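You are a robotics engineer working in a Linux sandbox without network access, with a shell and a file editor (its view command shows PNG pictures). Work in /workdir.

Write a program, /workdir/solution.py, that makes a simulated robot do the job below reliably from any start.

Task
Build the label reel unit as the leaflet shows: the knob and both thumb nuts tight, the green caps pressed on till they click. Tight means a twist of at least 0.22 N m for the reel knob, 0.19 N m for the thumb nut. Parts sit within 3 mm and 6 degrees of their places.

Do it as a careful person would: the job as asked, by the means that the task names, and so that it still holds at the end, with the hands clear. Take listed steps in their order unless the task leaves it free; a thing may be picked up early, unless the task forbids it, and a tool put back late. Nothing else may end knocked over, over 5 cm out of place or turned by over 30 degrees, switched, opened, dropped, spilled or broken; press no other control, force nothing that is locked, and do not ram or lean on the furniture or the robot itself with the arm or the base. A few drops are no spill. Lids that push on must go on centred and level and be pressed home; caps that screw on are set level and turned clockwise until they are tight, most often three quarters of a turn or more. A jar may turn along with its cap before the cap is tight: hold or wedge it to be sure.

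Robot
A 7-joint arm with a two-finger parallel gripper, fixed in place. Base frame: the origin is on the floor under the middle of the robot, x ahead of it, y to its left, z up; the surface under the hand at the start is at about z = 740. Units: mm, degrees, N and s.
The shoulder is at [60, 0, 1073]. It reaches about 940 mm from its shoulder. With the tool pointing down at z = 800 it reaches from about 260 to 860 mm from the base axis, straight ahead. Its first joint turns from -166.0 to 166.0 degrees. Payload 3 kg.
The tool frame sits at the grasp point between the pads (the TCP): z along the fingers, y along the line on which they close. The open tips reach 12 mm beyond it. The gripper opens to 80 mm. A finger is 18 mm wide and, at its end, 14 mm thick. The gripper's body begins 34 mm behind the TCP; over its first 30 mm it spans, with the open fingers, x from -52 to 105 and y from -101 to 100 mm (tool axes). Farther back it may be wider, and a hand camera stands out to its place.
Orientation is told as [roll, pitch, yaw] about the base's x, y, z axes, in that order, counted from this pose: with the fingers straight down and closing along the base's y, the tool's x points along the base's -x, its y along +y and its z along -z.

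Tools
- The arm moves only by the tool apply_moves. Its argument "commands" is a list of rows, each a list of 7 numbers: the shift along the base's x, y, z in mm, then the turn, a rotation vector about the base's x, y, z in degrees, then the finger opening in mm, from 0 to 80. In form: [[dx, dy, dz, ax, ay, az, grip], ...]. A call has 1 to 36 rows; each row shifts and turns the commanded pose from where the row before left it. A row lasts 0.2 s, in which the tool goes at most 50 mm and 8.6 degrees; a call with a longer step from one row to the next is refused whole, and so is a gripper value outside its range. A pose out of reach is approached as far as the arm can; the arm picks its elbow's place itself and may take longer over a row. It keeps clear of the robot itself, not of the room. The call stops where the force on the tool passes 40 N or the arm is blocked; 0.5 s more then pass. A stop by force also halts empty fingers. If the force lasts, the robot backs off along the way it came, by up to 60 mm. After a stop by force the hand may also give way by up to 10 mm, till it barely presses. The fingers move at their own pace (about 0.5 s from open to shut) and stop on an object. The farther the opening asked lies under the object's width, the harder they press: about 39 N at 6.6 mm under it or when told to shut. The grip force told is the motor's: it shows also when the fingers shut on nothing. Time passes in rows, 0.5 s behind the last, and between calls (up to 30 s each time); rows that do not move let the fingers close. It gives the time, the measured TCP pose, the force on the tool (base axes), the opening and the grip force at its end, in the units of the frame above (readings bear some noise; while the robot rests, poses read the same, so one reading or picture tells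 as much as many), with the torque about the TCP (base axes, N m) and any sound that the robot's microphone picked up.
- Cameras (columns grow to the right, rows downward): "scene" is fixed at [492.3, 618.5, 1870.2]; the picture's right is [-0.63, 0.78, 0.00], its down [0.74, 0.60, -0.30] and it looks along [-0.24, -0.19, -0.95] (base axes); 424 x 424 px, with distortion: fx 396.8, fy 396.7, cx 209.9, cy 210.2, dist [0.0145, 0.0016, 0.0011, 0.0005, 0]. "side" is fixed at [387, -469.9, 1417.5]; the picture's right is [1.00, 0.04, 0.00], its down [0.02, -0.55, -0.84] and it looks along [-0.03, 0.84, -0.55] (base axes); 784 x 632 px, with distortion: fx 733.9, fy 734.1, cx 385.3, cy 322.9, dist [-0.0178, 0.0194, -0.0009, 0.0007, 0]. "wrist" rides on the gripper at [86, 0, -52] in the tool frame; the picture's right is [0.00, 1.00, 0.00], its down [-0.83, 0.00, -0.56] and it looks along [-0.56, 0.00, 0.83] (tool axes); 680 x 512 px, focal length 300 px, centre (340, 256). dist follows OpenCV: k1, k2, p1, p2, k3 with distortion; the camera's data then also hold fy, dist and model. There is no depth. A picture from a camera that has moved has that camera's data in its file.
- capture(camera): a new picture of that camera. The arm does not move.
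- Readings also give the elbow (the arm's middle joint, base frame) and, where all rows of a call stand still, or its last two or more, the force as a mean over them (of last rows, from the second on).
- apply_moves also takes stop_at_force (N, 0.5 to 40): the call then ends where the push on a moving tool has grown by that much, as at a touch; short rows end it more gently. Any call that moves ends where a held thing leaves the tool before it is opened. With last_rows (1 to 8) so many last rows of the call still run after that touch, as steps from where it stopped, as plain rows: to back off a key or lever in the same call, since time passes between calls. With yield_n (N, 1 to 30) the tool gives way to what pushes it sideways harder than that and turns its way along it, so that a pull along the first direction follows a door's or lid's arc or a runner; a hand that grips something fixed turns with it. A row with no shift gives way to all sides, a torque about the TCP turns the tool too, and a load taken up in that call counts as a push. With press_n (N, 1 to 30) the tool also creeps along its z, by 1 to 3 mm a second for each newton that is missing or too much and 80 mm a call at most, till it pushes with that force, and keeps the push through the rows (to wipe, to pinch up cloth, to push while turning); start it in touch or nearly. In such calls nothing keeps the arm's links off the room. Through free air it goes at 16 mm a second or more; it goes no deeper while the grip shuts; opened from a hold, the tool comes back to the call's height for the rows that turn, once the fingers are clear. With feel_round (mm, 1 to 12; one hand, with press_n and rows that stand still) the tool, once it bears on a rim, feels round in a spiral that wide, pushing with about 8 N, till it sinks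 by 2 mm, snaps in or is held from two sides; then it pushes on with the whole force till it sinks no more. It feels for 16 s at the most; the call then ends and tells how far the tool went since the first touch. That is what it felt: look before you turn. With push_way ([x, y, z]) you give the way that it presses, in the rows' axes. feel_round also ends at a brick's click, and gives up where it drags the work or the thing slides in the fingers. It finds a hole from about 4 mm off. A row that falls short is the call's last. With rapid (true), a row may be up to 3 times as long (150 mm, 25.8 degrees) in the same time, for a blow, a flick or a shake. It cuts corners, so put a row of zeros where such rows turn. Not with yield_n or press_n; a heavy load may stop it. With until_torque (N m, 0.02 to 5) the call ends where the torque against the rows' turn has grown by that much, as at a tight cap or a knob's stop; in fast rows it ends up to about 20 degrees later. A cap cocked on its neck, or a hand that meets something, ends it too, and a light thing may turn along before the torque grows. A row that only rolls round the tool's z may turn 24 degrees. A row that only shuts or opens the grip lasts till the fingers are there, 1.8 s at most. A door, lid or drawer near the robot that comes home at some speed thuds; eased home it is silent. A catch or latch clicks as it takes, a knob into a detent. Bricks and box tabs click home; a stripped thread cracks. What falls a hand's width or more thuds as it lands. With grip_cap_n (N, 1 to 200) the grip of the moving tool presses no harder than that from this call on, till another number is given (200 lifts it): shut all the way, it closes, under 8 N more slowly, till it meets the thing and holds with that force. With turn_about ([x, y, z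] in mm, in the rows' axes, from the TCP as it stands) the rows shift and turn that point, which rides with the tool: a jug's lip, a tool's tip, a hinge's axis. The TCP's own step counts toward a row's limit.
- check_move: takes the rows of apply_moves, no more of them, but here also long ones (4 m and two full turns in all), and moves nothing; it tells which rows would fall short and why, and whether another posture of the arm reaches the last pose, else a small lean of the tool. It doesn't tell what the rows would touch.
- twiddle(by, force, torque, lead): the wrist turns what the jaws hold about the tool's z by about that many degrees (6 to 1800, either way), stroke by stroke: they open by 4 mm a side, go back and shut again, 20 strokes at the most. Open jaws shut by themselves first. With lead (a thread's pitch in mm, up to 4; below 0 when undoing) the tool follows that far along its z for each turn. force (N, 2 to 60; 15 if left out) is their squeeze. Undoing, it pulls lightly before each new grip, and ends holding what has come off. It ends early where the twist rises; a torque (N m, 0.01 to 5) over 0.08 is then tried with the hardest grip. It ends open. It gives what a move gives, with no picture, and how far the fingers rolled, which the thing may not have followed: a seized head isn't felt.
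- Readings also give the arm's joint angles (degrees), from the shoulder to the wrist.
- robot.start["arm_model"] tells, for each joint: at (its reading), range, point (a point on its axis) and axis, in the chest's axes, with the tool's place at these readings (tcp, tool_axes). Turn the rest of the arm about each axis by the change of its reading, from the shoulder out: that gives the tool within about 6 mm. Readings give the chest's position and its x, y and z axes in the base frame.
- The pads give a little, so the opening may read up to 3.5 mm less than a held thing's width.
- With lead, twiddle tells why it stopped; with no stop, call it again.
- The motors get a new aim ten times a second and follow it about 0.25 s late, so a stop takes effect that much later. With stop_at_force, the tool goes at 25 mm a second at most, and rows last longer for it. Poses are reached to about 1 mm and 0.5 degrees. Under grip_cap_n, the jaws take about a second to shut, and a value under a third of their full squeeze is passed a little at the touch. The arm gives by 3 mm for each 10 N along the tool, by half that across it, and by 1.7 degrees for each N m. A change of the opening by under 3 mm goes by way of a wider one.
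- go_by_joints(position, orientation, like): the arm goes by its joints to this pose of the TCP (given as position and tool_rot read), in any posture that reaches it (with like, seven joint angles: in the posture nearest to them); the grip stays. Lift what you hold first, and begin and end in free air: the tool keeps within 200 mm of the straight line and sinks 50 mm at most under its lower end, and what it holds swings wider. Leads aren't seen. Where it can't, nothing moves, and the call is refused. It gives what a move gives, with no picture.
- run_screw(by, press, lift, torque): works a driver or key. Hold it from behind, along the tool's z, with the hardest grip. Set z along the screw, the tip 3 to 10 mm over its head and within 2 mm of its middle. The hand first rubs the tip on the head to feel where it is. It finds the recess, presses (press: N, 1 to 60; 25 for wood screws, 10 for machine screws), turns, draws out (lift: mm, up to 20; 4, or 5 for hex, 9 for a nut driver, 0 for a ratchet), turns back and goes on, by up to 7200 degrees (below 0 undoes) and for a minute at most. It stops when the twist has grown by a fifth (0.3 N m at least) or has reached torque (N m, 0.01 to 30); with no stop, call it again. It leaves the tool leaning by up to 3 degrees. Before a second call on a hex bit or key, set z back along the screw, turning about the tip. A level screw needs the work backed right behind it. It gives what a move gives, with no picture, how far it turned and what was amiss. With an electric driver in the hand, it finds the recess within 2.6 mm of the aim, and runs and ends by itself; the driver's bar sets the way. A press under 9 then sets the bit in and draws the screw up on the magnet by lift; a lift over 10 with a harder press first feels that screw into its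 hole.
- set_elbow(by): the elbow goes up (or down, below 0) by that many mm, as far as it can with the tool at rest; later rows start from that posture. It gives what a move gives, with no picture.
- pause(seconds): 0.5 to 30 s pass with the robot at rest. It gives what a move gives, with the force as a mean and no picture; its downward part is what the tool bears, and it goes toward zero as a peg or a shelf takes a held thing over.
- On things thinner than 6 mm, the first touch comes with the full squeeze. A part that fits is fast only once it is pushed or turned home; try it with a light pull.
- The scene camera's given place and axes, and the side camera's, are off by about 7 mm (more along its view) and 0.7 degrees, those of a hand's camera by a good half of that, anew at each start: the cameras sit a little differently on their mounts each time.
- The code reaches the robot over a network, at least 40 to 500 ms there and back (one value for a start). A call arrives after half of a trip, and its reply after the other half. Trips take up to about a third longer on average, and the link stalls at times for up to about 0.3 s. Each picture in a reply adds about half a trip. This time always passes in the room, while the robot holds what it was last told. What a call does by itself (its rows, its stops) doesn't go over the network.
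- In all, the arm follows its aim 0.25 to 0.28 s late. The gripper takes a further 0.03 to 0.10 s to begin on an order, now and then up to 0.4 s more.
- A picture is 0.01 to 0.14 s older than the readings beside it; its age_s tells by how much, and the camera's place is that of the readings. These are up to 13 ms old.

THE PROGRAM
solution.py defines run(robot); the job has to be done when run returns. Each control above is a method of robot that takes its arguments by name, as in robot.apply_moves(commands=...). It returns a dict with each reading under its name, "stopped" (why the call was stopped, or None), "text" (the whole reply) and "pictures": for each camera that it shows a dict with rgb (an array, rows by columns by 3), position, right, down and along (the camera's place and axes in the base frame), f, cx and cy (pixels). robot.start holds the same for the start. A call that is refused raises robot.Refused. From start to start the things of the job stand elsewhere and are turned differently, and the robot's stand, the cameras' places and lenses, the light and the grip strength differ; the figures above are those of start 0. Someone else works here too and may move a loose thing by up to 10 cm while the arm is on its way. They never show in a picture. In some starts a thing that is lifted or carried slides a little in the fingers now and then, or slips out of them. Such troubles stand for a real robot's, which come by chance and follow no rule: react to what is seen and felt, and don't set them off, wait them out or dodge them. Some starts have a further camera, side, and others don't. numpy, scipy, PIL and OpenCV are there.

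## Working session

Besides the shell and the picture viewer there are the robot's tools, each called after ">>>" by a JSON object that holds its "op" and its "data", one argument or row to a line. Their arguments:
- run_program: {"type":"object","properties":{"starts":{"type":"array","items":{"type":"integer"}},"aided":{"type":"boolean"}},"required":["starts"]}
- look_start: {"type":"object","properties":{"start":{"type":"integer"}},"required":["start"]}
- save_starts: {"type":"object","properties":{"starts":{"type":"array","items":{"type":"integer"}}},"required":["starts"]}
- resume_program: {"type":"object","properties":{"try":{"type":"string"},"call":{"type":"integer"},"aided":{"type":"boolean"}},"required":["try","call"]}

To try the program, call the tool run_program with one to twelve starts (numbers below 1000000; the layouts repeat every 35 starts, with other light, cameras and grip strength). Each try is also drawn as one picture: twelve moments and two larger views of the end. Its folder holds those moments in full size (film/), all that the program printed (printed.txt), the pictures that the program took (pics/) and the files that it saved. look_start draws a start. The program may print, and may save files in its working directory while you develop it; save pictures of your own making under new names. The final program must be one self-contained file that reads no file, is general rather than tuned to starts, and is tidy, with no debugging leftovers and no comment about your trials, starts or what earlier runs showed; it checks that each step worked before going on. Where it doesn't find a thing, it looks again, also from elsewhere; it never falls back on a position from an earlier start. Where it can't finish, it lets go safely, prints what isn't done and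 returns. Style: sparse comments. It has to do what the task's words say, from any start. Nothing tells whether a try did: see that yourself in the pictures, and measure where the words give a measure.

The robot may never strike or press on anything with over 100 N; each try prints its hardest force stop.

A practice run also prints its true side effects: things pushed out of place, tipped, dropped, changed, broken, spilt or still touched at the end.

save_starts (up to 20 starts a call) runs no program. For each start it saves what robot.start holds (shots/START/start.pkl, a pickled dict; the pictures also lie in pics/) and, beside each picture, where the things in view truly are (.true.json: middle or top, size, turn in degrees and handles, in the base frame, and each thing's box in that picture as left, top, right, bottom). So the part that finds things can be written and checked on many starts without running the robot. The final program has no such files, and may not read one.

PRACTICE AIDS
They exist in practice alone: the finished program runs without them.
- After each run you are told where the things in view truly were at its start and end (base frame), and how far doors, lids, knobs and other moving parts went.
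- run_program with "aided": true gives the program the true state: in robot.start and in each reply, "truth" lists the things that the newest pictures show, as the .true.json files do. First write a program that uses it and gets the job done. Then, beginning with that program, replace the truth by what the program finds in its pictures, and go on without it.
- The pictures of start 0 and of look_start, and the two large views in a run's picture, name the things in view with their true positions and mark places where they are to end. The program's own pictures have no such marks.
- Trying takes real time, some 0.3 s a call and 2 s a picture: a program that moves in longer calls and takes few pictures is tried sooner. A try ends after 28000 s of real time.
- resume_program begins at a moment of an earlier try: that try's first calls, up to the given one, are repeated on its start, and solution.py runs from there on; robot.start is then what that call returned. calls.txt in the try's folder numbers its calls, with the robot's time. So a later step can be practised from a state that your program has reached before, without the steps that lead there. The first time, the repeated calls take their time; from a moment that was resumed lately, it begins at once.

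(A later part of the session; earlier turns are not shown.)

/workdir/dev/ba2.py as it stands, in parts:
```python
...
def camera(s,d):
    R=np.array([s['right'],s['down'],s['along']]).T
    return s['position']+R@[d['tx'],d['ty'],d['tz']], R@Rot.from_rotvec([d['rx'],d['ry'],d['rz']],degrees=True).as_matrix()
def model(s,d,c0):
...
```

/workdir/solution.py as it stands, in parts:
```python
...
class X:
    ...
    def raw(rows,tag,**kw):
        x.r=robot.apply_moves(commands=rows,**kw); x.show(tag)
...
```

View /workdir/dev/t.png

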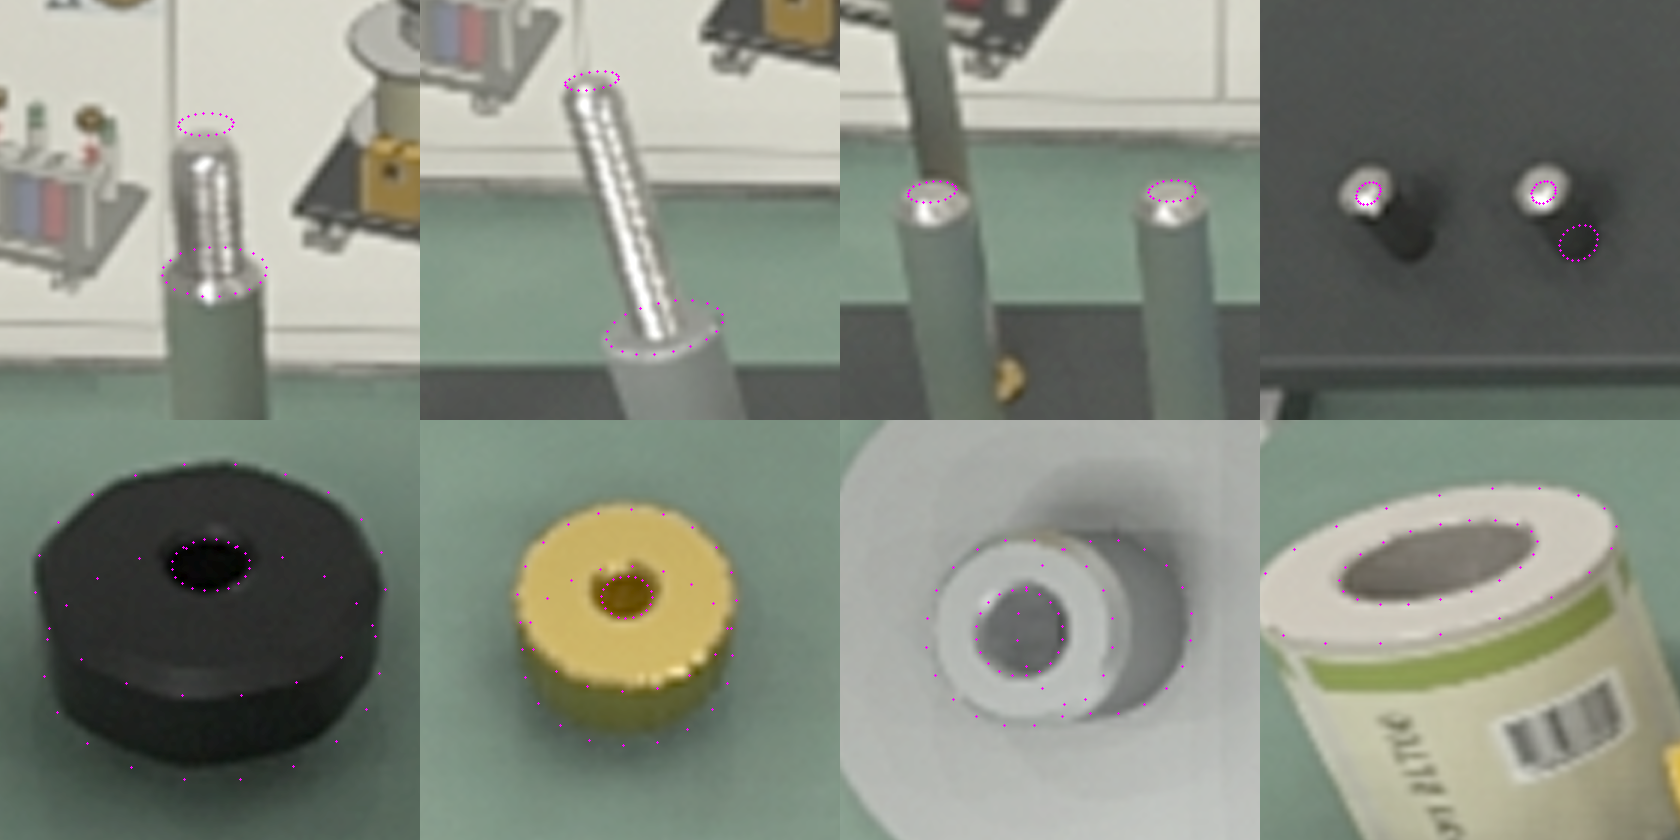

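```bash
cd /workdir
mkdir -p dev/src; cat > dev/src/00_head.py <<'E'
"""Builds the label reel unit, step by step as its leaflet shows.

Lengths are in mm and angles in degrees. A hand pose is [x, y, z, yaw, pitch].
"""
import functools
import itertools

import cv2
import numpy as np
from scipy.optimize import least_squares
from scipy.spatial.transform import Rotation

UP = np.array([0.0, 0.0, 1.0])
FINGERS_DOWN = np.diag([-1.0, 1.0, -1.0])
LENS = np.array([86.0, 0.0, -52.0])
LENS_AXIS = np.array([-0.562, 0.0, 0.827])
BENCH_Z = 740.0

# The base plate, from the middle of its top: x to the right, y away from its label.
PLATE_HALF = (129.8, 74.9)
PLATE_HEIGHT = 20.0
LABEL = (-5.1, 95.1, -70.1, -55.9)
SPINDLE = (-75.0, 15.0)
DRIVE_SHAFT, PRESSURE_SHAFT = (50.75, -35.0), (76.25, -35.0)
GUIDE_SHAFTS = ((30.0, 45.0), (100.0, 45.0))
POSTS = ((15.0, -35.0), (112.0, -35.0))
PINS = ((-76.0, -58.0), (-54.0, -58.0))
SHAFTS = (DRIVE_SHAFT, PRESSURE_SHAFT) + GUIDE_SHAFTS
SPINDLE_TOP, SPINDLE_SHOULDER = 114.5, 97.5
SHAFT_TOP, POST_TOP, STUD_TOP, PIN_TOP = 77.0, 68.0, 95.5, 16.0


class Trouble(Exception):
    """A step did not go as it should."""


def turn(axis, angle):
    return Rotation.from_euler(axis, angle, degrees=True).as_matrix()


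def hand_axes(yaw, pitch):
    return turn("ZY", [yaw, pitch]) @ FINGERS_DOWN


def wrap(angle, period=360.0):
    return (angle + period / 2) % period - period / 2


def bearing(vector):
    return np.degrees(np.arctan2(vector[1], vector[0]))


def unit(vectors):
    return vectors / (np.linalg.norm(vectors, axis=-1, keepdims=True) + 1e-12)


def circle(count, phase=0.0):
    angles = phase + np.arange(count) * 2 * np.pi / count
    return np.stack([np.cos(angles), np.sin(angles), 0 * angles], axis=1)


class Frame:
    def __init__(self, origin, axes):
        self.origin, self.axes = np.array(origin, float), np.array(axes, float)

    @property
    def yaw(self):
        return bearing(self.axes[:, 0])

    def outward(self, points):
        return np.asarray(points, float) @ self.axes.T + self.origin

    def inward(self, points):
        return (np.asarray(points, float) - self.origin) @ self.axes

    def carry(self, frame):
        return Frame(self.outward(frame.origin), self.axes @ frame.axes)

    def locate(self, frame):
        return Frame(self.inward(frame.origin), self.axes.T @ frame.axes)


def level_frame(x, y, z, yaw):
    return Frame([x, y, z], turn("z", yaw))


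def hand_frame(pose):
    return Frame(pose[:3], hand_axes(pose[3], pose[4]))
E
cat > dev/src/10_view.py <<'E'
def hand_boxes(opening):
    """The hand as boxes (low corner, high corner) in the tool frame, fingers first."""
    half = opening / 2
    boxes = []
    for side in (-1, 1):
        for width, inner, outer, back, front in ((9, 0, 14, -8, 12), (10, 8, 21, -16, -8), (11, 8, 26, -34, -16)):
            y0, y1 = sorted((side * (half + inner), side * (half + outer)))
            boxes.append(((-width, y0, back), (width, y1, front)))
    boxes += [((-21, -102, -50), (21, 102, -34)), ((-27, -103, -80), (27, 103, -50)),
              ((-33, -103, -125), (33, 103, -80)), ((-53, -17, -80), (-25, 17, -41)),
              ((69, -15, -84), (106, 15, -45)), ((25, -10, -106), (80, 10, -68)),
              ((-46, -46, -290), (46, 46, -110))]
    return np.array(boxes, float)


def box_corners(box):
    return np.array(list(itertools.product(*np.transpose(box))))


class View:
    """A picture with its camera; hand and opening are given for the wrist camera."""
    DECODE = ((np.arange(256) / 255.0) ** 2.2).astype(np.float32)

    def __init__(self, picture, hand=None, opening=80.0):
        self.rgb = np.asarray(picture["rgb"], np.uint8)
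        self.given = Frame(picture["position"], np.array([picture[k] for k in ("right", "down", "along")]).T)
        self.camera = self.given
        self.focal = np.array([picture["f"], picture.get("fy", picture["f"])])
        self.centre = np.array([picture["cx"], picture["cy"]]) - 0.5
        self.distortion = picture.get("dist")
        self.hand, self.opening = hand, opening

    def corrected(self, mount):
        return self.given.carry(Frame(mount[:3], Rotation.from_rotvec(mount[3:], degrees=True).as_matrix()))

    @functools.cached_property
    def linear(self):
        return self.DECODE[self.rgb]

    @functools.cached_property
    def unhidden(self):
        mask = np.ones(self.rgb.shape[:2], np.uint8)
        if self.hand is not None:
            for box in hand_boxes(self.opening)[:6]:
                outline = cv2.convexHull(self.project(self.hand.outward(box_corners(box))).astype(np.int32))
                cv2.fillConvexPoly(mask, outline, 0)
        return cv2.erode(mask, np.ones((7, 7), np.uint8)).astype(np.float32)

    def project(self, points, camera=None):
        local = (camera or self.camera).inward(points)
        flat = np.clip(local[..., :2] / np.maximum(local[..., 2:], 1.0), -5, 5)
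        if self.distortion is not None:
            square = np.minimum((flat ** 2).sum(-1, keepdims=True), 1.0)
            flat = flat * (1 + self.distortion[0] * square + self.distortion[1] * square ** 2)
        return flat * self.focal + self.centre

    @staticmethod
    def sample(image, pixels):
        pixels = np.asarray(pixels, np.float32)
        table = pixels.reshape(-1, pixels.shape[-2], 2)
        values = cv2.remap(image, table, None, cv2.INTER_LINEAR, borderMode=cv2.BORDER_CONSTANT)
        return values.reshape(pixels.shape[:-1] + image.shape[2:])

    def shows(self, pixels):
        return self.sample(self.unhidden, pixels) > 0.99

    def edge_directions(self, points, tangents, outward):
        pixels = self.project(points)
        along = unit(self.project(points + 0.1 * tangents) - pixels)
        across = along[:, ::-1] * [1, -1]
        flip = ((self.project(points + 0.1 * outward) - pixels) * across).sum(1) < 0
        across[flip] *= -1
        return pixels, across

    def find_edges(self, pixels, across, reach, sign=None):
        """Finds the edge near each pixel; sign tells where it must get brighter (1) or darker (-1)."""
        steps = np.arange(-reach - 1.5, reach + 1.6, 0.25)
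        line = pixels[:, None] + steps[None, :, None] * across[:, None]
        along = across[:, None, ::-1] * [0.7, -0.7]
        profile = sum(self.sample(self.linear, line + k * along) for k in (-1, 0, 1)) / 3
        steps, rows = steps[3:-3], np.arange(len(pixels))
        change = profile[:, 6:] - profile[:, :-6]
        level = profile[:, 6:] + profile[:, :-6] + 0.01
        slope = np.linalg.norm(change, axis=2) / np.sqrt(3)
        contrast = np.linalg.norm(change / level, axis=2) / np.sqrt(3)
        if sign is not None:
            contrast = contrast * (change.mean(2) * sign[:, None] >= 0)
        best = np.argmax(contrast * np.exp(-0.5 * (steps / (1.2 * reach)) ** 2), axis=1)
        near = np.abs(steps[None] - steps[best, None]) <= 1.0
        peak = np.argmax(slope * near, axis=1)
        weight = np.maximum(slope - 0.5 * slope[rows, peak, None], 0) * (np.abs(steps[None] - steps[peak, None]) <= 1.5)
        offset = (weight * steps).sum(1) / (weight.sum(1) + 1e-12)
        visible = self.shows(line[:, [0, -1]]).all(1)
        found = visible & (contrast[rows, best] > 0.07) & (np.abs(offset) < reach)
        return pixels + offset[:, None] * across, found, visible
E
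cat > dev/src/20_plate.py <<'E'
def ground_grid(low, high, cell, z):
    x, y = np.meshgrid(np.arange(low[0], high[0], cell), np.arange(low[1], high[1], cell))
    return np.stack([x, y, np.full_like(x, z)], axis=-1)


def match_plate(view, middle, span, cell, step):
    """Best match of the dark plate with its white label within span of middle: (score, frame)."""
    size = int(175 / cell) * 2 + 1
    reach = span + size // 2 * cell
    grid = ground_grid(np.subtract(middle[:2], reach), np.add(middle[:2], reach + 1), cell, BENCH_Z + PLATE_HEIGHT)
    pixels = view.project(grid)
    shown = view.shows(pixels)
    logs = np.log(view.sample(cv2.GaussianBlur(view.linear, (0, 0), 0.7), pixels) + 0.003)
    cues = np.dstack([logs.mean(2), 3 * (logs[..., 1] - logs[..., 0])])
    if shown.sum() < size * size / 4:
        return 0.0, None
    cues = (np.clip(cues - np.median(cues[shown], axis=0), -1.5, 1.5) * shown[..., None]).astype(np.float32)
    cues += np.random.default_rng(0).normal(0, 0.05, cues.shape).astype(np.float32)
    patch = ground_grid((0, 0), (size, size), 1.0, 0.0)
    patch = (patch - patch.mean((0, 1))) * cell
    best = (0.0, None)
    for yaw in np.arange(0, 360, step):
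        x, y, _ = np.moveaxis(patch @ turn("z", yaw), -1, 0)
        template = np.zeros((size, size, 2), np.float32)
        template[(np.abs(x) < PLATE_HALF[0]) & (np.abs(y) < PLATE_HALF[1])] = -1.3
        template[(x > LABEL[0]) & (x < LABEL[1]) & (y > LABEL[2]) & (y < LABEL[3]), 0] = 2.0
        _, score, _, (i, j) = cv2.minMaxLoc(cv2.matchTemplate(cues, template, cv2.TM_CCOEFF_NORMED))
        if score > best[0]:
            best = (score, level_frame(*grid[j + size // 2, i + size // 2], yaw))
    return best


def plate_edges(eye):
    """Edge points of the bare plate seen from eye: points, tangents, outward ways, signs."""
    rows = []

    def line(start, end, outward, sign, count):
        start, end = np.array(start, float), np.array(end, float)
        for t in np.linspace(0, 1, count + 2)[1:-1]:
            rows.append([*(start + t * (end - start)), *unit(end - start), *outward, sign])

    def shaft(place, radius, low, high, count):
        foot = np.array([*place, 0.0])
        towards = (eye - foot) * [1, 1, 0]
        share = min(radius / np.linalg.norm(towards), 0.99)
        for side in (-1, 1):
            outward = unit(towards) * share + side * np.cross(UP, unit(towards)) * np.sqrt(1 - share ** 2)
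            line(foot + radius * outward + low * UP, foot + radius * outward + high * UP, outward, 0, count)

    x, y = PLATE_HALF
    for side in (-1, 1):
        if side * eye[0] < x - 10:
            line((side * x, -y, -1.2), (side * x, y, -1.2), (side, 0, 0), 1, 20)
        if side * eye[1] < y - 10:
            line((-x, side * y, -1.2), (x, side * y, -1.2), (0, side, 0), 1, 30)
    for side, x, y in ((-1, LABEL[0], LABEL[2]), (1, LABEL[1], LABEL[3])):
        line((LABEL[0], y, 0.2), (LABEL[1], y, 0.2), (0, side, 0), -1, 20)
        line((x, LABEL[2], 0.2), (x, LABEL[3], 0.2), (side, 0, 0), -1, 5)
    for place in SHAFTS:
        foot = np.array([*place, 0.0])
        for outward in circle(12):
            height = 0.0 if outward @ (eye - foot) > 0 else 2.6
            rows.append([*(foot + 6.5 * outward + height * UP), *np.cross(UP, outward), *outward, -1])
        shaft(place, 3.9, 45, 72, 6)
    for place in POSTS:
        shaft(place, 5.95, 15, 65, 10)
        shaft(place, 2.95, 75, 93, 5)
    shaft(SPINDLE, 5.9, 50, 95, 16)
    rows = np.array(rows)
    return rows[:, :3], rows[:, 3:6], rows[:, 6:9], rows[:, 9]


def fit_plate(views, plate, mount, reaches):
    """Fits the plate's place and the wrist camera's mount to the edges; also gives the share that fit."""
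    values = np.array([*plate.origin, plate.yaw, *mount])
    stiffness = np.array([0.1, 0.1, 0.1, 1.0, 1.0, 1.0]) * (1 if len(views) > 2 else 30)
    for reach in reaches:
        plate, sightings, expected = level_frame(*values[:4]), [], 0
        for view in views:
            view.camera = view.corrected(values[4:])
            points, tangents, outward, sign = plate_edges(plate.inward(view.camera.origin))
            pixels, across = view.edge_directions(plate.outward(points), tangents @ plate.axes.T, outward @ plate.axes.T)
            edges, found, visible = view.find_edges(pixels, across, reach, sign)
            sightings.append((view, points[found], edges[found], across[found]))
            expected += visible.sum()

        def misses(trial):
            frame = level_frame(*trial[:4])
            gaps = [((edges - view.project(frame.outward(points), view.corrected(trial[4:]))) * across).sum(1)
                    for view, points, edges, across in sightings]
            return np.concatenate(gaps + [trial[4:] * stiffness])

        fit = least_squares(misses, values, loss="soft_l1", f_scale=0.3, max_nfev=15)
        values = fit.x
    for view in views:
        view.camera = view.corrected(values[4:])
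    return level_frame(*values[:4]), values[4:], (np.abs(fit.fun[:-6]) < 0.7).sum() / max(expected, 100)
E
cat > dev/src/30_arm.py <<'E'
class Arm:
    """Moves the hand by poses and keeps track of what it was last told."""
    ROLL_RANGE = (-95.0, 185.0)
    UPPER_REACH = 716.0

    def __init__(self, robot):
        self.robot = robot
        start = robot.start
        self.shoulder = np.add(start["chest position"], start["arm_model"]["point"][0])
        self.mount = np.zeros(6)
        self.grip = 80.0
        self.read(start, adopt=True)

    def read(self, reply, adopt=False):
        self.reply = reply
        self.hand = Frame(reply["position"], turn("xyz", reply["tool_rot"]) @ FINGERS_DOWN)
        self.width = reply["width"]
        self.force = np.array(reply.get("mean force", reply["force"]))
        if adopt or "commanded pose is now" in reply["text"]:
            self.aim = self.hand
        return reply

    def pose_of(self, frame):
        yaw, pitch, _ = Rotation.from_matrix(frame.axes @ FINGERS_DOWN).as_euler("ZYX", degrees=True)
        return np.array([*frame.origin, yaw, pitch])

    @property
    def pose(self):
        return self.pose_of(self.aim)

    def azimuth(self, point):
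        return bearing(point[:2] - self.shoulder[:2])

    def roll(self, pose):
        """How far the wrist is turned from having the camera on the robot's side."""
        middle = np.mean(self.ROLL_RANGE)
        return wrap(pose[3] - self.azimuth(pose) - middle) + middle

    def wrist(self, pose):
        way = hand_axes(*pose[3:])[:, 2]
        flange = pose[:3] - 207 * way
        outward = flange - self.shoulder
        return flange - 88 * unit(outward - (outward @ way) * way)

    def reaches(self, pose):
        return (self.ROLL_RANGE[0] <= self.roll(pose) <= self.ROLL_RANGE[1]
                and np.linalg.norm(self.wrist(pose) - self.shoulder) <= self.UPPER_REACH
                and np.linalg.norm(pose[:2] - self.shoulder[:2]) > 270)

    def rows(self, frames):
        rows, last = [], self.aim
        for frame in frames:
            twist = Rotation.from_matrix(frame.axes @ last.axes.T).as_rotvec(degrees=True)
            rows.append([*map(float, frame.origin - last.origin), *map(float, twist), float(self.grip)])
            last = frame
        return rows

    def follow(self, frames, **options):
        """Runs one row for each frame; tells why it stopped, if it did."""
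        for first in range(0, len(frames), 36):
            batch = frames[first:first + 36]
            rows = self.rows(batch)
            self.aim = batch[-1]
            reply = self.read(self.robot.apply_moves(commands=rows, **options))
            if reply["stopped"]:
                self.aim = self.hand
                return reply["stopped"]
        return None

    def arc(self, start, end, stride=40.0):
        """Poses from start to end, swung round the shoulder so that the wrist stays in its range."""
        def polar(pose):
            return np.array([self.azimuth(pose), np.linalg.norm(pose[:2] - self.shoulder[:2]),
                             pose[2], self.roll(pose), pose[4]])

        first, change = polar(start), polar(end) - polar(start)
        length = np.linalg.norm([np.radians(change[0]) * max(first[1], first[1] + change[1]), *change[1:3]])
        count = int(max(length / stride, np.hypot(change[0] + change[3], change[4]) / 7.0)) + 1
        shares = np.arange(1, count + 1) / count if count < 3 else np.append((np.arange(count) + 0.5) / count, 1.0)
        poses = []
        for share in shares:
            azimuth, radius, z, roll, pitch = first + share * change
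            place = self.shoulder[:2] + radius * turn("z", azimuth)[:2, 0]
            poses.append(np.array([*place, z, azimuth + roll, pitch]))
        return poses

    def look(self):
        view = View(self.robot.capture(camera="wrist")["pictures"]["wrist"], self.hand, self.width)
        view.camera = view.corrected(self.mount)
        return view

    def viewpoint(self, target, distance, roll, pitch):
        """The pose that shows target in the middle of the wrist picture, or as near as the arm gets."""
        yaw = self.azimuth(target) + roll
        pose = np.array([*(target - hand_axes(yaw, pitch) @ (LENS + distance * LENS_AXIS)), yaw, pitch])
        outward = unit(pose[:2] - self.shoulder[:2])
        pose[:2] += outward * max(0.0, 340 - np.linalg.norm(pose[:2] - self.shoulder[:2]))
        while np.linalg.norm(self.wrist(pose) - self.shoulder) > self.UPPER_REACH - 15:
            pose[:2] -= 10 * outward
        pose[3] += np.clip(self.roll(pose), *np.add(self.ROLL_RANGE, (5, -5))) - self.roll(pose)
        return pose
E
cat > dev/t_plate.py <<'E'
import sys,pickle,time
exec(''.join(open(f'/workdir/dev/src/{n}.py').read() for n in ('00_head','10_view','20_plate')))
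for i in range(35):
    s=pickle.load(open(f'/workdir/shots/{i}/start.pkl','rb')); out=[]
    t=time.time()
    for k,p in s['pictures'].items():
        v=View(p,Frame(s['position'],FINGERS_DOWN) if k=='wrist' else None)
        sc,f=match_plate(v,(200,0),750,6.,6)
        out.append(f"{k[:2]} {sc:.2f} {f.origin[0]:.0f},{f.origin[1]:.0f},{wrap(f.yaw):.0f}" if f else k+' none')
    print(i,' | '.join(out))
print(time.time()-t)
E
python3 dev/t_plate.py
```

```text
0 sc 0.65 314,486,-48 | wr 0.52 320,486,-48 | si 0.59 320,486,-42
1 sc 0.68 548,318,-42 | wr 0.64 560,306,-42 | si 0.61 572,306,-42
2 sc 0.46 -52,162,174 | wr 0.62 380,486,-42 | si 0.52 392,468,-42
3 sc 0.64 518,408,-42 | wr 0.53 530,408,-42 | si 0.56 518,414,-42
4 sc 0.74 704,-42,-90 | wr 0.65 710,-36,-90 | si 0.77 716,-36,-90
5 sc 0.63 524,342,-48 | wr 0.56 524,342,-42 | si 0.57 524,336,-42
6 sc 0.64 530,258,-42 | wr 0.59 530,270,-42 | si 0.56 548,276,-48
7 sc 0.67 560,216,-90 | wr 0.54 560,216,-90 | si 0.53 566,216,-90
8 sc 0.63 518,414,-42 | wr 0.60 524,408,-42 | si 0.60 542,408,-48
9 sc 0.79 218,624,0 | wr 0.62 236,612,0 | si 0.71 236,612,0
10 sc 0.51 -256,366,-72 | wr 0.60 416,384,-42 | si 0.61 422,372,-42
11 sc 0.64 482,372,-48 | wr 0.60 488,384,-42 | si 0.51 494,372,-42
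12 sc 0.75 614,-48,-90 | wr 0.66 608,-30,-90 | si 0.67 608,-24,-90
13 sc 0.67 488,450,-42 | wr 0.58 482,450,-42 | si 0.66 488,450,-42
14 sc 0.71 488,552,-48 | wr 0.39 470,42,-42 | si 0.65 464,558,-42
15 sc 0.72 602,-72,-90 | wr 0.63 614,-84,-90 | si 0.60 608,-78,-90
16 sc 0.41 578,468,-54 | wr 0.59 554,444,-42 | si 0.59 566,438,-42
17 sc 0.63 446,426,-42 | wr 0.55 452,414,-42 | si 0.58 464,408,-48
18 sc 0.69 464,480,-48 | wr 0.61 446,486,-42 | si 0.60 458,468,-42
19 sc 0.71 674,-30,-90 | wr 0.70 668,-30,-90 | si 0.68 656,-30,-90
20 sc 0.65 380,498,-42 | wr 0.67 386,480,-42 | si 0.63 374,480,-42
21 sc 0.74 488,462,-42 | wr 0.63 488,432,-42 | si 0.69 494,450,-42
22 sc 0.68 518,354,-42 | wr 0.54 524,336,-42 | si 0.59 530,324,-42
23 sc 0.59 668,6,-90 | wr 0.66 662,24,-90 | si 0.72 656,6,-90
24 sc 0.68 566,456,-42 | wr 0.61 554,444,-42 | si 0.61 560,444,-42
25 sc 0.61 512,348,-42 | wr 0.59 524,342,-42 | si 0.58 530,336,-42
26 sc 0.68 524,408,-42 | wr 0.60 524,420,-42 | si 0.60 530,402,-42
27 sc 0.61 302,558,-48 | wr 0.39 344,498,-132 | si 0.52 320,522,-42
28 sc 0.61 386,474,-42 | wr 0.56 374,480,-42 | si 0.55 386,474,-42
29 sc 0.58 572,306,-42 | wr 0.64 560,306,-42 | si 0.62 560,300,-42
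30 sc 0.39 236,42,-132 | wr 0.63 488,378,-42 | si 0.66 482,378,-42
31 sc 0.63 500,390,-42 | wr 0.56 488,372,-42 | si 0.56 494,354,-42
32 sc 0.66 494,378,-42 | wr 0.56 482,378,-42 | si 0.61 488,372,-42
33 sc 0.69 512,384,-42 | wr 0.37 536,408,-48 | si 0.65 524,414,-42
34 sc 0.68 650,-6,-90 | wr 0.67 662,18,-90 | si 0.65 656,24,-90
3.074848175048828
```

```bash
cd /workdir
cat > dev/collect.py <<'E'
def run(robot):
    import pickle
    arm=Arm(robot); raw=[]
    def go(pose): arm.follow([hand_frame(p) for p in arm.arc(arm.pose,pose)])
    def look(target,d,roll,pitch):
        go(arm.viewpoint(np.array(target,float),d,roll,pitch))
        pic=robot.capture(camera='wrist')['pictures']['wrist']
        raw.append((pic,arm.hand.origin,arm.hand.axes,arm.width,arm.reply['joint angles'],arm.aim.origin))
        v=View(pic,arm.hand,arm.width); v.camera=v.corrected(arm.mount); return v
    first=[View(p,arm.hand if k=='wrist' else None) for k,p in robot.start['pictures'].items()]
    s,plate=max((match_plate(v,(200,0),750,6.,6) for v in first),key=lambda a:a[0])
    views=[look(plate.origin,380,0,30)]
    s2,plate=match_plate(views[0],plate.origin,80,2.5,2)
    plate,m,sh=fit_plate(views,plate,arm.mount,(5,3))
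    for d,roll,pitch in((270,-70,12),(250,0,0),(260,80,30),(260,170,8)):
        views.append(look(plate.origin+15*UP,d,roll,pitch))
    plate,arm.mount,sh2=fit_plate(views,plate,arm.mount,(8,5,3,2,1.5))
    go(arm.viewpoint(plate.origin,380,90,20))
    for x,y in((-270,130),(-270,-110),(50,-170),(330,-110),(330,140)):
        look(plate.outward([x,y,-20]),350,0,25)
    print(np.round([s,s2,sh,sh2,*plate.origin,plate.yaw,*arm.mount],2).tolist())
    pickle.dump(dict(raw=raw,plate=(plate.origin,plate.axes),mount=arm.mount),open('views.pkl','wb'))
E
cat dev/src/*.py dev/collect.py > solution.py
```

```text
(no output)
```

>>> {"op": "run_program", "data": {
  "starts": [2,4,7,9,14,16,19,25,26,27]
}}

```text
start 2: the program ran to its end; ended at 40 s after 21 calls; force stops 0; side effects: none; picture: runs/006_start2/film.png
truly, at the start (base frame, mm): spacer collar middle [471.0, 563.0, 747.0], turned 131.0 degrees; reel flange middle [132.0, 572.0, 751.0], turned 160.0 degrees; reel flange middle [261.0, 651.0, 751.0], turned 143.0 degrees; small label roll middle [209.0, 767.0, 770.0], turned -114.0 degrees; label sensor middle [211.0, 511.0, 763.0], turned 81.0 degrees; drive roller middle [697.0, 331.0, 772.0], turned 171.0 degrees; pressure roller middle [264.0, 438.0, 772.0], turned -75.0 degrees; guide roller middle [503.0, 490.0, 772.0], turned -61.0 degrees; guide roller middle [541.0, 164.0, 777.0], turned -3.0 degrees; bearing bar middle [284.0, 303.0, 747.0], turned 103.0 degrees; reel knob middle [10.0, 592.0, 750.0], turned -147.0 degrees; thumb nut middle [502.0, 306.0, 748.0], turned 133.0 degrees; thumb nut middle [775.0, 259.0, 748.0], turned 108.0 degrees; shaft cap middle [315.0, 426.0, 748.0], turned -82.0 degrees; shaft cap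 middle [315.0, 262.0, 748.0], turned -170.0 degrees; small parts tray middle [471.0, 212.0, 744.0], turned -41.0 degrees
truly, at the end (base frame, mm): spacer collar middle [471.0, 563.0, 747.0], turned 131.0 degrees; reel flange middle [132.0, 572.0, 751.0], turned 160.0 degrees; reel flange middle [261.0, 651.0, 751.0], turned 143.0 degrees; small label roll middle [209.0, 767.0, 770.0], turned -114.0 degrees; label sensor middle [211.0, 511.0, 763.0], turned 81.0 degrees; drive roller middle [697.0, 331.0, 772.0], turned 171.0 degrees; pressure roller middle [264.0, 438.0, 772.0], turned -75.0 degrees; guide roller middle [503.0, 490.0, 772.0], turned -61.0 degrees; guide roller middle [541.0, 164.0, 777.0], turned -3.0 degrees; bearing bar middle [284.0, 303.0, 747.0], turned 103.0 degrees; reel knob middle [10.0, 592.0, 750.0], turned -147.0 degrees; thumb nut middle [502.0, 306.0, 748.0], turned 133.0 degrees; thumb nut middle [775.0, 259.0, 748.0], turned 108.0 degrees; shaft cap middle [315.0, 426.0, 748.0], turned -82.0 degrees; shaft cap middle [315.0, 262.0, 748.0], turned -170.0 degrees; roller tray middle [593.0, 310.0, 750.0], turned -45.0 degrees
[0.62, 0.67, 0.7, 0.8, 383.93, 483.51, 759.81, -44.82, -0.77, -1.4, 6.3, 0.11, 0.01, -0.22]

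start 4: the program ran to its end; ended at 40 s after 21 calls; force stops 0; side effects: none; picture: runs/006_start4/film.png
truly, at the start (base frame, mm): spacer collar middle [756.0, 293.0, 747.0], turned 20.0 degrees; reel flange middle [526.0, 99.0, 751.0], turned 74.0 degrees; reel flange middle [787.0, 163.0, 751.0], turned 165.0 degrees; small label roll middle [678.0, 207.0, 770.0], turned 90.0 degrees; label sensor middle [595.0, 250.0, 763.0], turned -155.0 degrees; drive roller middle [867.0, -250.0, 772.0], turned -95.0 degrees; pressure roller middle [879.0, -297.0, 772.0], turned 171.0 degrees; guide roller middle [578.0, -294.0, 777.0], turned -87.0 degrees; guide roller middle [814.0, -400.0, 772.0], turned 166.0 degrees; bearing bar middle [829.0, -47.0, 747.0], turned 94.0 degrees; reel knob middle [702.0, 302.0, 750.0], turned 84.0 degrees; thumb nut middle [623.0, -5.0, 748.0], turned -12.0 degrees; thumb nut middle [503.0, -127.0, 748.0], turned -148.0 degrees; shaft cap middle [818.0, -194.0, 748.0], turned 162.0 degrees; shaft cap middle [824.0, -248.0, 748.0], turned 140.0 degrees; small parts tray middle [556.0, -292.0, 744.0], turned -91.0 degrees
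truly, at the end (base frame, mm): spacer collar middle [756.0, 293.0, 747.0], turned 20.0 degrees; reel flange middle [526.0, 99.0, 751.0], turned 74.0 degrees; reel flange middle [787.0, 163.0, 751.0], turned 165.0 degrees; small label roll middle [678.0, 207.0, 770.0], turned 90.0 degrees; label sensor middle [595.0, 250.0, 763.0], turned -155.0 degrees; drive roller middle [867.0, -250.0, 772.0], turned -95.0 degrees; pressure roller middle [879.0, -297.0, 772.0], turned 171.0 degrees; guide roller middle [578.0, -294.0, 777.0], turned -87.0 degrees; guide roller middle [814.0, -400.0, 772.0], turned 166.0 degrees; bearing bar middle [829.0, -47.0, 747.0], turned 94.0 degrees; reel knob middle [702.0, 302.0, 750.0], turned 84.0 degrees; thumb nut middle [623.0, -5.0, 748.0], turned -12.0 degrees; thumb nut middle [503.0, -127.0, 748.0], turned -148.0 degrees; shaft cap middle [818.0, -194.0, 748.0], turned 162.0 degrees; shaft cap middle [824.0, -248.0, 748.0], turned 140.0 degrees; roller tray middle [739.0, -300.0, 750.0], turned -90.0 degrees
[0.77, 0.77, 0.7, 0.78, 713.52, -29.02, 760.18, -90.32, 3.19, -2.33, 4.34, -0.26, 0.16, 0.42]

start 7: the program ran to its end; ended at 37 s after 21 calls; force stops 0; side effects: none; picture: runs/006_start7/film.png
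truly, at the start (base frame, mm): spacer collar middle [665.0, 204.0, 747.0], turned -125.0 degrees; reel flange middle [487.0, 416.0, 751.0], turned -163.0 degrees; reel flange middle [478.0, 569.0, 751.0], turned 58.0 degrees; small label roll middle [653.0, 426.0, 770.0], turned 95.0 degrees; label sensor middle [435.0, 269.0, 763.0], turned 81.0 degrees; drive roller middle [381.0, 202.0, 772.0], turned 39.0 degrees; pressure roller middle [652.0, -20.0, 772.0], turned -10.0 degrees; guide roller middle [412.0, 110.0, 772.0], turned -29.0 degrees; guide roller middle [415.0, 152.0, 772.0], turned 43.0 degrees; bearing bar middle [370.0, 342.0, 747.0], turned 112.0 degrees; reel knob middle [710.0, 557.0, 750.0], turned -169.0 degrees; thumb nut middle [738.0, -10.0, 748.0], turned 120.0 degrees; thumb nut middle [753.0, -107.0, 748.0], turned -144.0 degrees; shaft cap middle [528.0, -212.0, 748.0], turned -16.0 degrees; shaft cap middle [473.0, 40.0, 753.0], turned 161.0 degrees; small parts tray middle [499.0, -56.0, 744.0], turned -88.0 degrees
truly, at the end (base frame, mm): spacer collar middle [665.0, 204.0, 747.0], turned -125.0 degrees; reel flange middle [487.0, 416.0, 751.0], turned -163.0 degrees; reel flange middle [478.0, 569.0, 751.0], turned 58.0 degrees; small label roll middle [653.0, 426.0, 770.0], turned 95.0 degrees; label sensor middle [435.0, 269.0, 763.0], turned 81.0 degrees; drive roller middle [381.0, 202.0, 772.0], turned 39.0 degrees; pressure roller middle [652.0, -20.0, 772.0], turned -10.0 degrees; guide roller middle [412.0, 110.0, 772.0], turned -29.0 degrees; guide roller middle [415.0, 152.0, 772.0], turned 43.0 degrees; bearing bar middle [370.0, 342.0, 747.0], turned 112.0 degrees; reel knob middle [710.0, 557.0, 750.0], turned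 -169.0 degrees; thumb nut middle [738.0, -10.0, 748.0], turned 120.0 degrees; thumb nut middle [753.0, -107.0, 748.0], turned -144.0 degrees; shaft cap middle [528.0, -212.0, 748.0], turned -16.0 degrees; shaft cap middle [473.0, 40.0, 753.0], turned 161.0 degrees; roller tray middle [589.0, -50.0, 750.0], turned -90.0 degrees
[0.67, 0.68, 0.68, 0.82, 564.17, 220.83, 760.53, -90.22, 1.53, 3.86, -0.45, 0.17, -0.11, 0.19]

start 9: the program ran to its end; ended at 37 s after 21 calls; force stops 0; side effects: none; picture: runs/006_start9/film.png
truly, at the start (base frame, mm): spacer collar middle [170.0, 710.0, 747.0], turned -8.0 degrees; reel flange middle [-17.0, 647.0, 751.0], turned 172.0 degrees; reel flange middle [-92.0, 433.0, 751.0], turned -159.0 degrees; small label roll middle [47.0, 531.0, 770.0], turned 138.0 degrees; label sensor middle [-23.0, 803.0, 763.0], turned -73.0 degrees; drive roller middle [619.0, 590.0, 772.0], turned 60.0 degrees; pressure roller middle [420.0, 395.0, 772.0], turned 150.0 degrees; guide roller middle [493.0, 657.0, 777.0], turned 174.0 degrees; guide roller middle [434.0, 568.0, 772.0], turned -134.0 degrees; bearing bar middle [280.0, 435.0, 747.0], turned 164.0 degrees; reel knob middle [-111.0, 598.0, 750.0], turned 96.0 degrees; thumb nut middle [258.0, 713.0, 748.0], turned 33.0 degrees; thumb nut middle [196.0, 521.0, 748.0], turned 12.0 degrees; shaft cap middle [445.0, 716.0, 748.0], turned -100.0 degrees; shaft cap middle [399.0, 706.0, 748.0], turned 33.0 degrees
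truly, at the end (base frame, mm): spacer collar middle [170.0, 710.0, 747.0], turned -8.0 degrees; reel flange middle [-17.0, 647.0, 751.0], turned 172.0 degrees; reel flange middle [-92.0, 433.0, 751.0], turned -159.0 degrees; small label roll middle [47.0, 531.0, 770.0], turned 138.0 degrees; label sensor middle [-23.0, 803.0, 763.0], turned -73.0 degrees; drive roller middle [619.0, 590.0, 772.0], turned 60.0 degrees; pressure roller middle [420.0, 395.0, 772.0], turned 150.0 degrees; guide roller middle [493.0, 657.0, 777.0], turned 174.0 degrees; guide roller middle [434.0, 568.0, 772.0], turned -134.0 degrees; bearing bar middle [280.0, 435.0, 747.0], turned 164.0 degrees; reel knob middle [-111.0, 598.0, 750.0], turned 96.0 degrees; thumb nut middle [258.0, 713.0, 748.0], turned 33.0 degrees; thumb nut middle [196.0, 521.0, 748.0], turned 12.0 degrees; shaft cap middle [445.0, 716.0, 748.0], turned -100.0 degrees; shaft cap middle [399.0, 706.0, 748.0], turned 33.0 degrees; small parts tray middle [502.0, 514.0, 744.0], turned 0.0 degrees
[0.79, 0.8, 0.69, 0.78, 229.57, 613.06, 761.58, -0.2, 5.3, -3.04, 4.19, 0.04, -0.24, 0.32]

start 14: the program ran to its end; ended at 41 s after 21 calls; force stops 0; side effects: none; picture: runs/006_start14/film.png
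truly, at the start (base frame, mm): spacer collar middle [51.0, 707.0, 747.0], turned -100.0 degrees; reel flange middle [302.0, 639.0, 751.0], turned 75.0 degrees; reel flange middle [216.0, 769.0, 751.0], turned 59.0 degrees; small label roll middle [505.0, 657.0, 770.0], turned -31.0 degrees; label sensor middle [165.0, 572.0, 763.0], turned 179.0 degrees; drive roller middle [420.0, 284.0, 772.0], turned -179.0 degrees; pressure roller middle [697.0, 194.0, 772.0], turned -84.0 degrees; guide roller middle [631.0, 504.0, 772.0], turned 46.0 degrees; guide roller middle [547.0, 437.0, 772.0], turned -58.0 degrees; bearing bar middle [270.0, 486.0, 747.0], turned -83.0 degrees; reel knob middle [353.0, 824.0, 750.0], turned -37.0 degrees; thumb nut middle [574.0, 314.0, 753.0], turned -140.0 degrees; thumb nut middle [801.0, 263.0, 748.0], turned -173.0 degrees; shaft cap middle [640.0, 579.0, 748.0], turned -166.0 degrees; shaft cap middle [400.0, 414.0, 748.0], turned -129.0 degrees
truly, at the end (base frame, mm): spacer collar middle [51.0, 707.0, 747.0], turned -100.0 degrees; reel flange middle [302.0, 639.0, 751.0], turned 75.0 degrees; reel flange middle [216.0, 769.0, 751.0], turned 59.0 degrees; small label roll middle [505.0, 657.0, 770.0], turned -31.0 degrees; label sensor middle [165.0, 572.0, 763.0], turned 179.0 degrees; drive roller middle [420.0, 284.0, 772.0], turned -179.0 degrees; pressure roller middle [697.0, 194.0, 772.0], turned -84.0 degrees; guide roller middle [631.0, 504.0, 772.0], turned 46.0 degrees; guide roller middle [547.0, 437.0, 772.0], turned -58.0 degrees; bearing bar middle [270.0, 486.0, 747.0], turned -83.0 degrees; reel knob middle [353.0, 824.0, 750.0], turned -37.0 degrees; thumb nut middle [574.0, 314.0, 753.0], turned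 -140.0 degrees; thumb nut middle [801.0, 263.0, 748.0], turned -173.0 degrees; shaft cap middle [640.0, 579.0, 748.0], turned -166.0 degrees; shaft cap middle [400.0, 414.0, 748.0], turned -129.0 degrees; roller tray middle [664.0, 381.0, 750.0], turned -45.0 degrees
[0.71, 0.69, 0.7, 0.8, 454.4, 554.39, 761.12, -44.89, -2.88, -0.69, -3.55, 0.22, -0.21, 0.1]

start 16: the program ran to its end; ended at 39 s after 21 calls; force stops 0; side effects: none; picture: runs/006_start16/film.png
truly, at the start (base frame, mm): spacer collar middle [281.0, 590.0, 747.0], turned 17.0 degrees; reel flange middle [366.0, 527.0, 751.0], turned 137.0 degrees; reel flange middle [167.0, 526.0, 751.0], turned 26.0 degrees; small label roll middle [443.0, 716.0, 770.0], turned -16.0 degrees; label sensor middle [430.0, 612.0, 763.0], turned -1.0 degrees; drive roller middle [759.0, 129.0, 777.0], turned -117.0 degrees; pressure roller middle [529.0, 195.0, 772.0], turned -56.0 degrees; guide roller middle [788.0, 176.0, 772.0], turned 125.0 degrees; guide roller middle [895.0, 309.0, 772.0], turned 12.0 degrees; bearing bar middle [501.0, 313.0, 747.0], turned 148.0 degrees; reel knob middle [317.0, 713.0, 750.0], turned -67.0 degrees; thumb nut middle [648.0, 501.0, 748.0], turned -38.0 degrees; thumb nut middle [684.0, 40.0, 748.0], turned -7.0 degrees; shaft cap middle [614.0, 520.0, 748.0], turned 138.0 degrees; shaft cap middle [604.0, 152.0, 748.0], turned 44.0 degrees
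truly, at the end (base frame, mm): spacer collar middle [281.0, 590.0, 747.0], turned 17.0 degrees; reel flange middle [366.0, 527.0, 751.0], turned 137.0 degrees; reel flange middle [167.0, 526.0, 751.0], turned 26.0 degrees; small label roll middle [443.0, 716.0, 770.0], turned -16.0 degrees; label sensor middle [430.0, 612.0, 763.0], turned -1.0 degrees; drive roller middle [759.0, 129.0, 777.0], turned -117.0 degrees; pressure roller middle [529.0, 195.0, 772.0], turned -56.0 degrees; guide roller middle [788.0, 176.0, 772.0], turned 125.0 degrees; guide roller middle [895.0, 309.0, 772.0], turned 12.0 degrees; bearing bar middle [501.0, 313.0, 747.0], turned 148.0 degrees; reel knob middle [317.0, 713.0, 750.0], turned -67.0 degrees; thumb nut middle [648.0, 501.0, 748.0], turned -38.0 degrees; thumb nut middle [684.0, 40.0, 748.0], turned -7.0 degrees; shaft cap middle [614.0, 520.0, 748.0], turned 138.0 degrees; shaft cap middle [604.0, 152.0, 748.0], turned 44.0 degrees; small parts tray middle [695.0, 195.0, 744.0], turned -40.0 degrees
[0.59, 0.66, 0.77, 0.79, 560.87, 447.69, 760.9, -45.03, 2.05, -0.84, -6.83, -0.48, 0.14, -0.14]

start 19: the program ran to its end; ended at 38 s after 21 calls; force stops 0; side effects: none; picture: runs/006_start19/film.png
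truly, at the start (base frame, mm): spacer collar middle [773.0, 35.0, 747.0], turned -88.0 degrees; reel flange middle [476.0, -107.0, 751.0], turned -45.0 degrees; reel flange middle [469.0, 321.0, 751.0], turned 94.0 degrees; small label roll middle [707.0, 226.0, 770.0], turned -83.0 degrees; label sensor middle [485.0, 83.0, 763.0], turned -174.0 degrees; drive roller middle [790.0, -60.0, 772.0], turned -169.0 degrees; pressure roller middle [444.0, -376.0, 772.0], turned -36.0 degrees; guide roller middle [870.0, -390.0, 772.0], turned -132.0 degrees; guide roller middle [806.0, -117.0, 772.0], turned 163.0 degrees; bearing bar middle [480.0, 10.0, 747.0], turned 176.0 degrees; reel knob middle [598.0, 130.0, 750.0], turned -8.0 degrees; thumb nut middle [579.0, -246.0, 753.0], turned 88.0 degrees; thumb nut middle [482.0, -242.0, 748.0], turned -56.0 degrees; shaft cap middle [648.0, -469.0, 748.0], turned -11.0 degrees; shaft cap middle [490.0, -375.0, 748.0], turned 57.0 degrees; small parts tray middle [564.0, -302.0, 744.0], turned -90.0 degrees
truly, at the end (base frame, mm): spacer collar middle [773.0, 35.0, 747.0], turned -88.0 degrees; reel flange middle [476.0, -107.0, 751.0], turned -45.0 degrees; reel flange middle [469.0, 321.0, 751.0], turned 94.0 degrees; small label roll middle [707.0, 226.0, 770.0], turned -83.0 degrees; label sensor middle [485.0, 83.0, 763.0], turned -174.0 degrees; drive roller middle [790.0, -60.0, 772.0], turned -169.0 degrees; pressure roller middle [444.0, -376.0, 772.0], turned -36.0 degrees; guide roller middle [870.0, -390.0, 772.0], turned -132.0 degrees; guide roller middle [806.0, -117.0, 772.0], turned 163.0 degrees; bearing bar middle [480.0, 10.0, 747.0], turned 176.0 degrees; reel knob middle [598.0, 130.0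, 750.0], turned -8.0 degrees; thumb nut middle [579.0, -246.0, 753.0], turned 88.0 degrees; thumb nut middle [482.0, -242.0, 748.0], turned -56.0 degrees; shaft cap middle [648.0, -469.0, 748.0], turned -11.0 degrees; shaft cap middle [490.0, -375.0, 748.0], turned 57.0 degrees; roller tray middle [689.0, -300.0, 750.0], turned -90.0 degrees
[0.71, 0.72, 0.71, 0.79, 663.28, -28.56, 759.71, -90.25, 1.66, -0.14, 3.16, 0.45, -0.15, 0.26]

start 25: the program ran to its end; ended at 38 s after 21 calls; force stops 0; side effects: none; picture: runs/006_start25/film.png
truly, at the start (base frame, mm): spacer collar middle [223.0, 591.0, 747.0], turned -95.0 degrees; reel flange middle [466.0, 259.0, 751.0], turned -49.0 degrees; reel flange middle [290.0, 447.0, 751.0], turned 75.0 degrees; small label roll middle [614.0, 413.0, 770.0], turned 60.0 degrees; label sensor middle [402.0, 594.0, 763.0], turned 84.0 degrees; drive roller middle [503.0, 174.0, 772.0], turned 23.0 degrees; pressure roller middle [588.0, 97.0, 777.0], turned -91.0 degrees; guide roller middle [535.0, 141.0, 772.0], turned 19.0 degrees; guide roller middle [568.0, 163.0, 772.0], turned 21.0 degrees; bearing bar middle [457.0, 132.0, 747.0], turned -39.0 degrees; reel knob middle [399.0, 491.0, 750.0], turned 178.0 degrees; thumb nut middle [365.0, 314.0, 748.0], turned -163.0 degrees; thumb nut middle [714.0, 307.0, 748.0], turned 7.0 degrees; shaft cap middle [835.0, 291.0, 748.0], turned -120.0 degrees; shaft cap middle [542.0, 58.0, 748.0], turned 31.0 degrees
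truly, at the end (base frame, mm): spacer collar middle [223.0, 591.0, 747.0], turned -95.0 degrees; reel flange middle [466.0, 259.0, 751.0], turned -49.0 degrees; reel flange middle [290.0, 447.0, 751.0], turned 75.0 degrees; small label roll middle [614.0, 413.0, 770.0], turned 60.0 degrees; label sensor middle [402.0, 594.0, 763.0], turned 84.0 degrees; drive roller middle [503.0, 174.0, 772.0], turned 23.0 degrees; pressure roller middle [588.0, 97.0, 777.0], turned -91.0 degrees; guide roller middle [535.0, 141.0, 772.0], turned 19.0 degrees; guide roller middle [568.0, 163.0, 772.0], turned 21.0 degrees; bearing bar middle [457.0, 132.0, 747.0], turned -39.0 degrees; reel knob middle [399.0, 491.0, 750.0], turned 178.0 degrees; thumb nut middle [365.0, 314.0, 748.0], turned -163.0 degrees; thumb nut middle [714.0, 307.0, 748.0], turned 7.0 degrees; shaft cap middle [835.0, 291.0, 748.0], turned -120.0 degrees; shaft cap middle [542.0, 58.0, 748.0], turned 31.0 degrees; roller tray middle [735.0, 169.0, 750.0], turned -45.0 degrees
[0.61, 0.64, 0.68, 0.81, 526.17, 341.4, 760.46, -44.91, -1.18, 2.84, -3.16, 0.19, -0.06, 0.0]

start 26: the program ran to its end; ended at 43 s after 21 calls; force stops 0; side effects: none; picture: runs/006_start26/film.png
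truly, at the start (base frame, mm): spacer collar middle [420.0, 563.0, 747.0], turned -130.0 degrees; reel flange middle [300.0, 527.0, 751.0], turned -103.0 degrees; reel flange middle [399.0, 698.0, 751.0], turned -87.0 degrees; small label roll middle [369.0, 260.0, 770.0], turned -12.0 degrees; label sensor middle [479.0, 633.0, 763.0], turned -104.0 degrees; drive roller middle [536.0, 173.0, 772.0], turned -164.0 degrees; pressure roller middle [756.0, 373.0, 772.0], turned 64.0 degrees; guide roller middle [847.0, 149.0, 772.0], turned 148.0 degrees; guide roller middle [651.0, 491.0, 772.0], turned 60.0 degrees; bearing bar middle [459.0, 227.0, 747.0], turned 26.0 degrees; reel knob middle [191.0, 600.0, 750.0], turned -89.0 degrees; thumb nut middle [437.0, 327.0, 748.0], turned 96.0 degrees; thumb nut middle [633.0, 229.0, 750.0], turned 46.0 degrees; shaft cap middle [728.0, 160.0, 748.0], turned 131.0 degrees; shaft cap middle [803.0, 259.0, 748.0], turned -173.0 degrees
truly, at the end (base frame, mm): spacer collar middle [420.0, 563.0, 747.0], turned -130.0 degrees; reel flange middle [300.0, 527.0, 751.0], turned -103.0 degrees; reel flange middle [399.0, 698.0, 751.0], turned -87.0 degrees; small label roll middle [369.0, 260.0, 770.0], turned -12.0 degrees; label sensor middle [479.0, 633.0, 763.0], turned -104.0 degrees; drive roller middle [536.0, 173.0, 772.0], turned -164.0 degrees; pressure roller middle [756.0, 373.0, 772.0], turned 64.0 degrees; guide roller middle [847.0, 149.0, 772.0], turned 148.0 degrees; guide roller middle [651.0, 491.0, 772.0], turned 60.0 degrees; bearing bar middle [459.0, 227.0, 747.0], turned 26.0 degrees; reel knob middle [191.0, 600.0, 750.0], turned -89.0 degrees; thumb nut middle [437.0, 327.0, 748.0], turned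 96.0 degrees; thumb nut middle [633.0, 229.0, 750.0], turned 46.0 degrees; shaft cap middle [728.0, 160.0, 748.0], turned 131.0 degrees; shaft cap middle [803.0, 259.0, 748.0], turned -173.0 degrees; roller tray middle [735.0, 240.0, 750.0], turned -45.0 degrees
[0.68, 0.71, 0.74, 0.82, 526.39, 412.29, 759.99, -44.98, -2.4, -4.28, -4.47, 0.12, -0.03, -0.01]

start 27: the program ran to its end; ended at 47 s after 21 calls; force stops 0; side effects: none; picture: runs/006_start27/film.png
truly, at the start (base frame, mm): spacer collar middle [477.0, 552.0, 747.0], turned 87.0 degrees; reel flange middle [189.0, 723.0, 751.0], turned 4.0 degrees; reel flange middle [26.0, 633.0, 751.0], turned 172.0 degrees; small label roll middle [410.0, 607.0, 770.0], turned -105.0 degrees; label sensor middle [37.0, 761.0, 763.0], turned -25.0 degrees; drive roller middle [637.0, 510.0, 772.0], turned -149.0 degrees; pressure roller middle [527.0, 519.0, 772.0], turned 132.0 degrees; guide roller middle [585.0, 465.0, 772.0], turned -28.0 degrees; guide roller middle [457.0, 300.0, 777.0], turned -5.0 degrees; bearing bar middle [228.0, 494.0, 747.0], turned 150.0 degrees; reel knob middle [358.0, 676.0, 750.0], turned -30.0 degrees; thumb nut middle [322.0, 370.0, 748.0], turned -126.0 degrees; thumb nut middle [349.0, 210.0, 748.0], turned 85.0 degrees; shaft cap middle [297.0, 327.0, 748.0], turned 95.0 degrees; shaft cap middle [640.0, 405.0, 748.0], turned -150.0 degrees; small parts tray middle [468.0, 294.0, 744.0], turned -35.0 degrees
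truly, at the end (base frame, mm): spacer collar middle [477.0, 552.0, 747.0], turned 87.0 degrees; reel flange middle [189.0, 723.0, 751.0], turned 4.0 degrees; reel flange middle [26.0, 633.0, 751.0], turned 172.0 degrees; small label roll middle [410.0, 607.0, 770.0], turned -105.0 degrees; label sensor middle [37.0, 761.0, 763.0], turned -25.0 degrees; drive roller middle [637.0, 510.0, 772.0], turned -149.0 degrees; pressure roller middle [527.0, 519.0, 772.0], turned 132.0 degrees; guide roller middle [585.0, 465.0, 772.0], turned -28.0 degrees; guide roller middle [457.0, 300.0, 777.0], turned -5.0 degrees; bearing bar middle [228.0, 494.0, 747.0], turned 150.0 degrees; reel knob middle [358.0, 676.0, 750.0], turned -30.0 degrees; thumb nut middle [322.0, 370.0, 748.0], turned -126.0 degrees; thumb nut middle [349.0, 210.0, 748.0], turned 85.0 degrees; shaft cap middle [297.0, 327.0, 748.0], turned 95.0 degrees; shaft cap middle [640.0, 405.0, 748.0], turned -150.0 degrees; roller tray middle [523.0, 381.0, 750.0], turned -45.0 degrees
[0.61, 0.65, 0.71, 0.81, 313.98, 554.99, 760.92, -44.93, 1.59, -0.26, 1.62, 0.02, -0.2, 0.11]
```

```bash
cd /workdir; ls runs
```

```text
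003_start0
004_start0
005_start0
006_start14
006_start16
006_start19
006_start2
006_start25
006_start26
006_start27
006_start4
006_start7
006_start9
```

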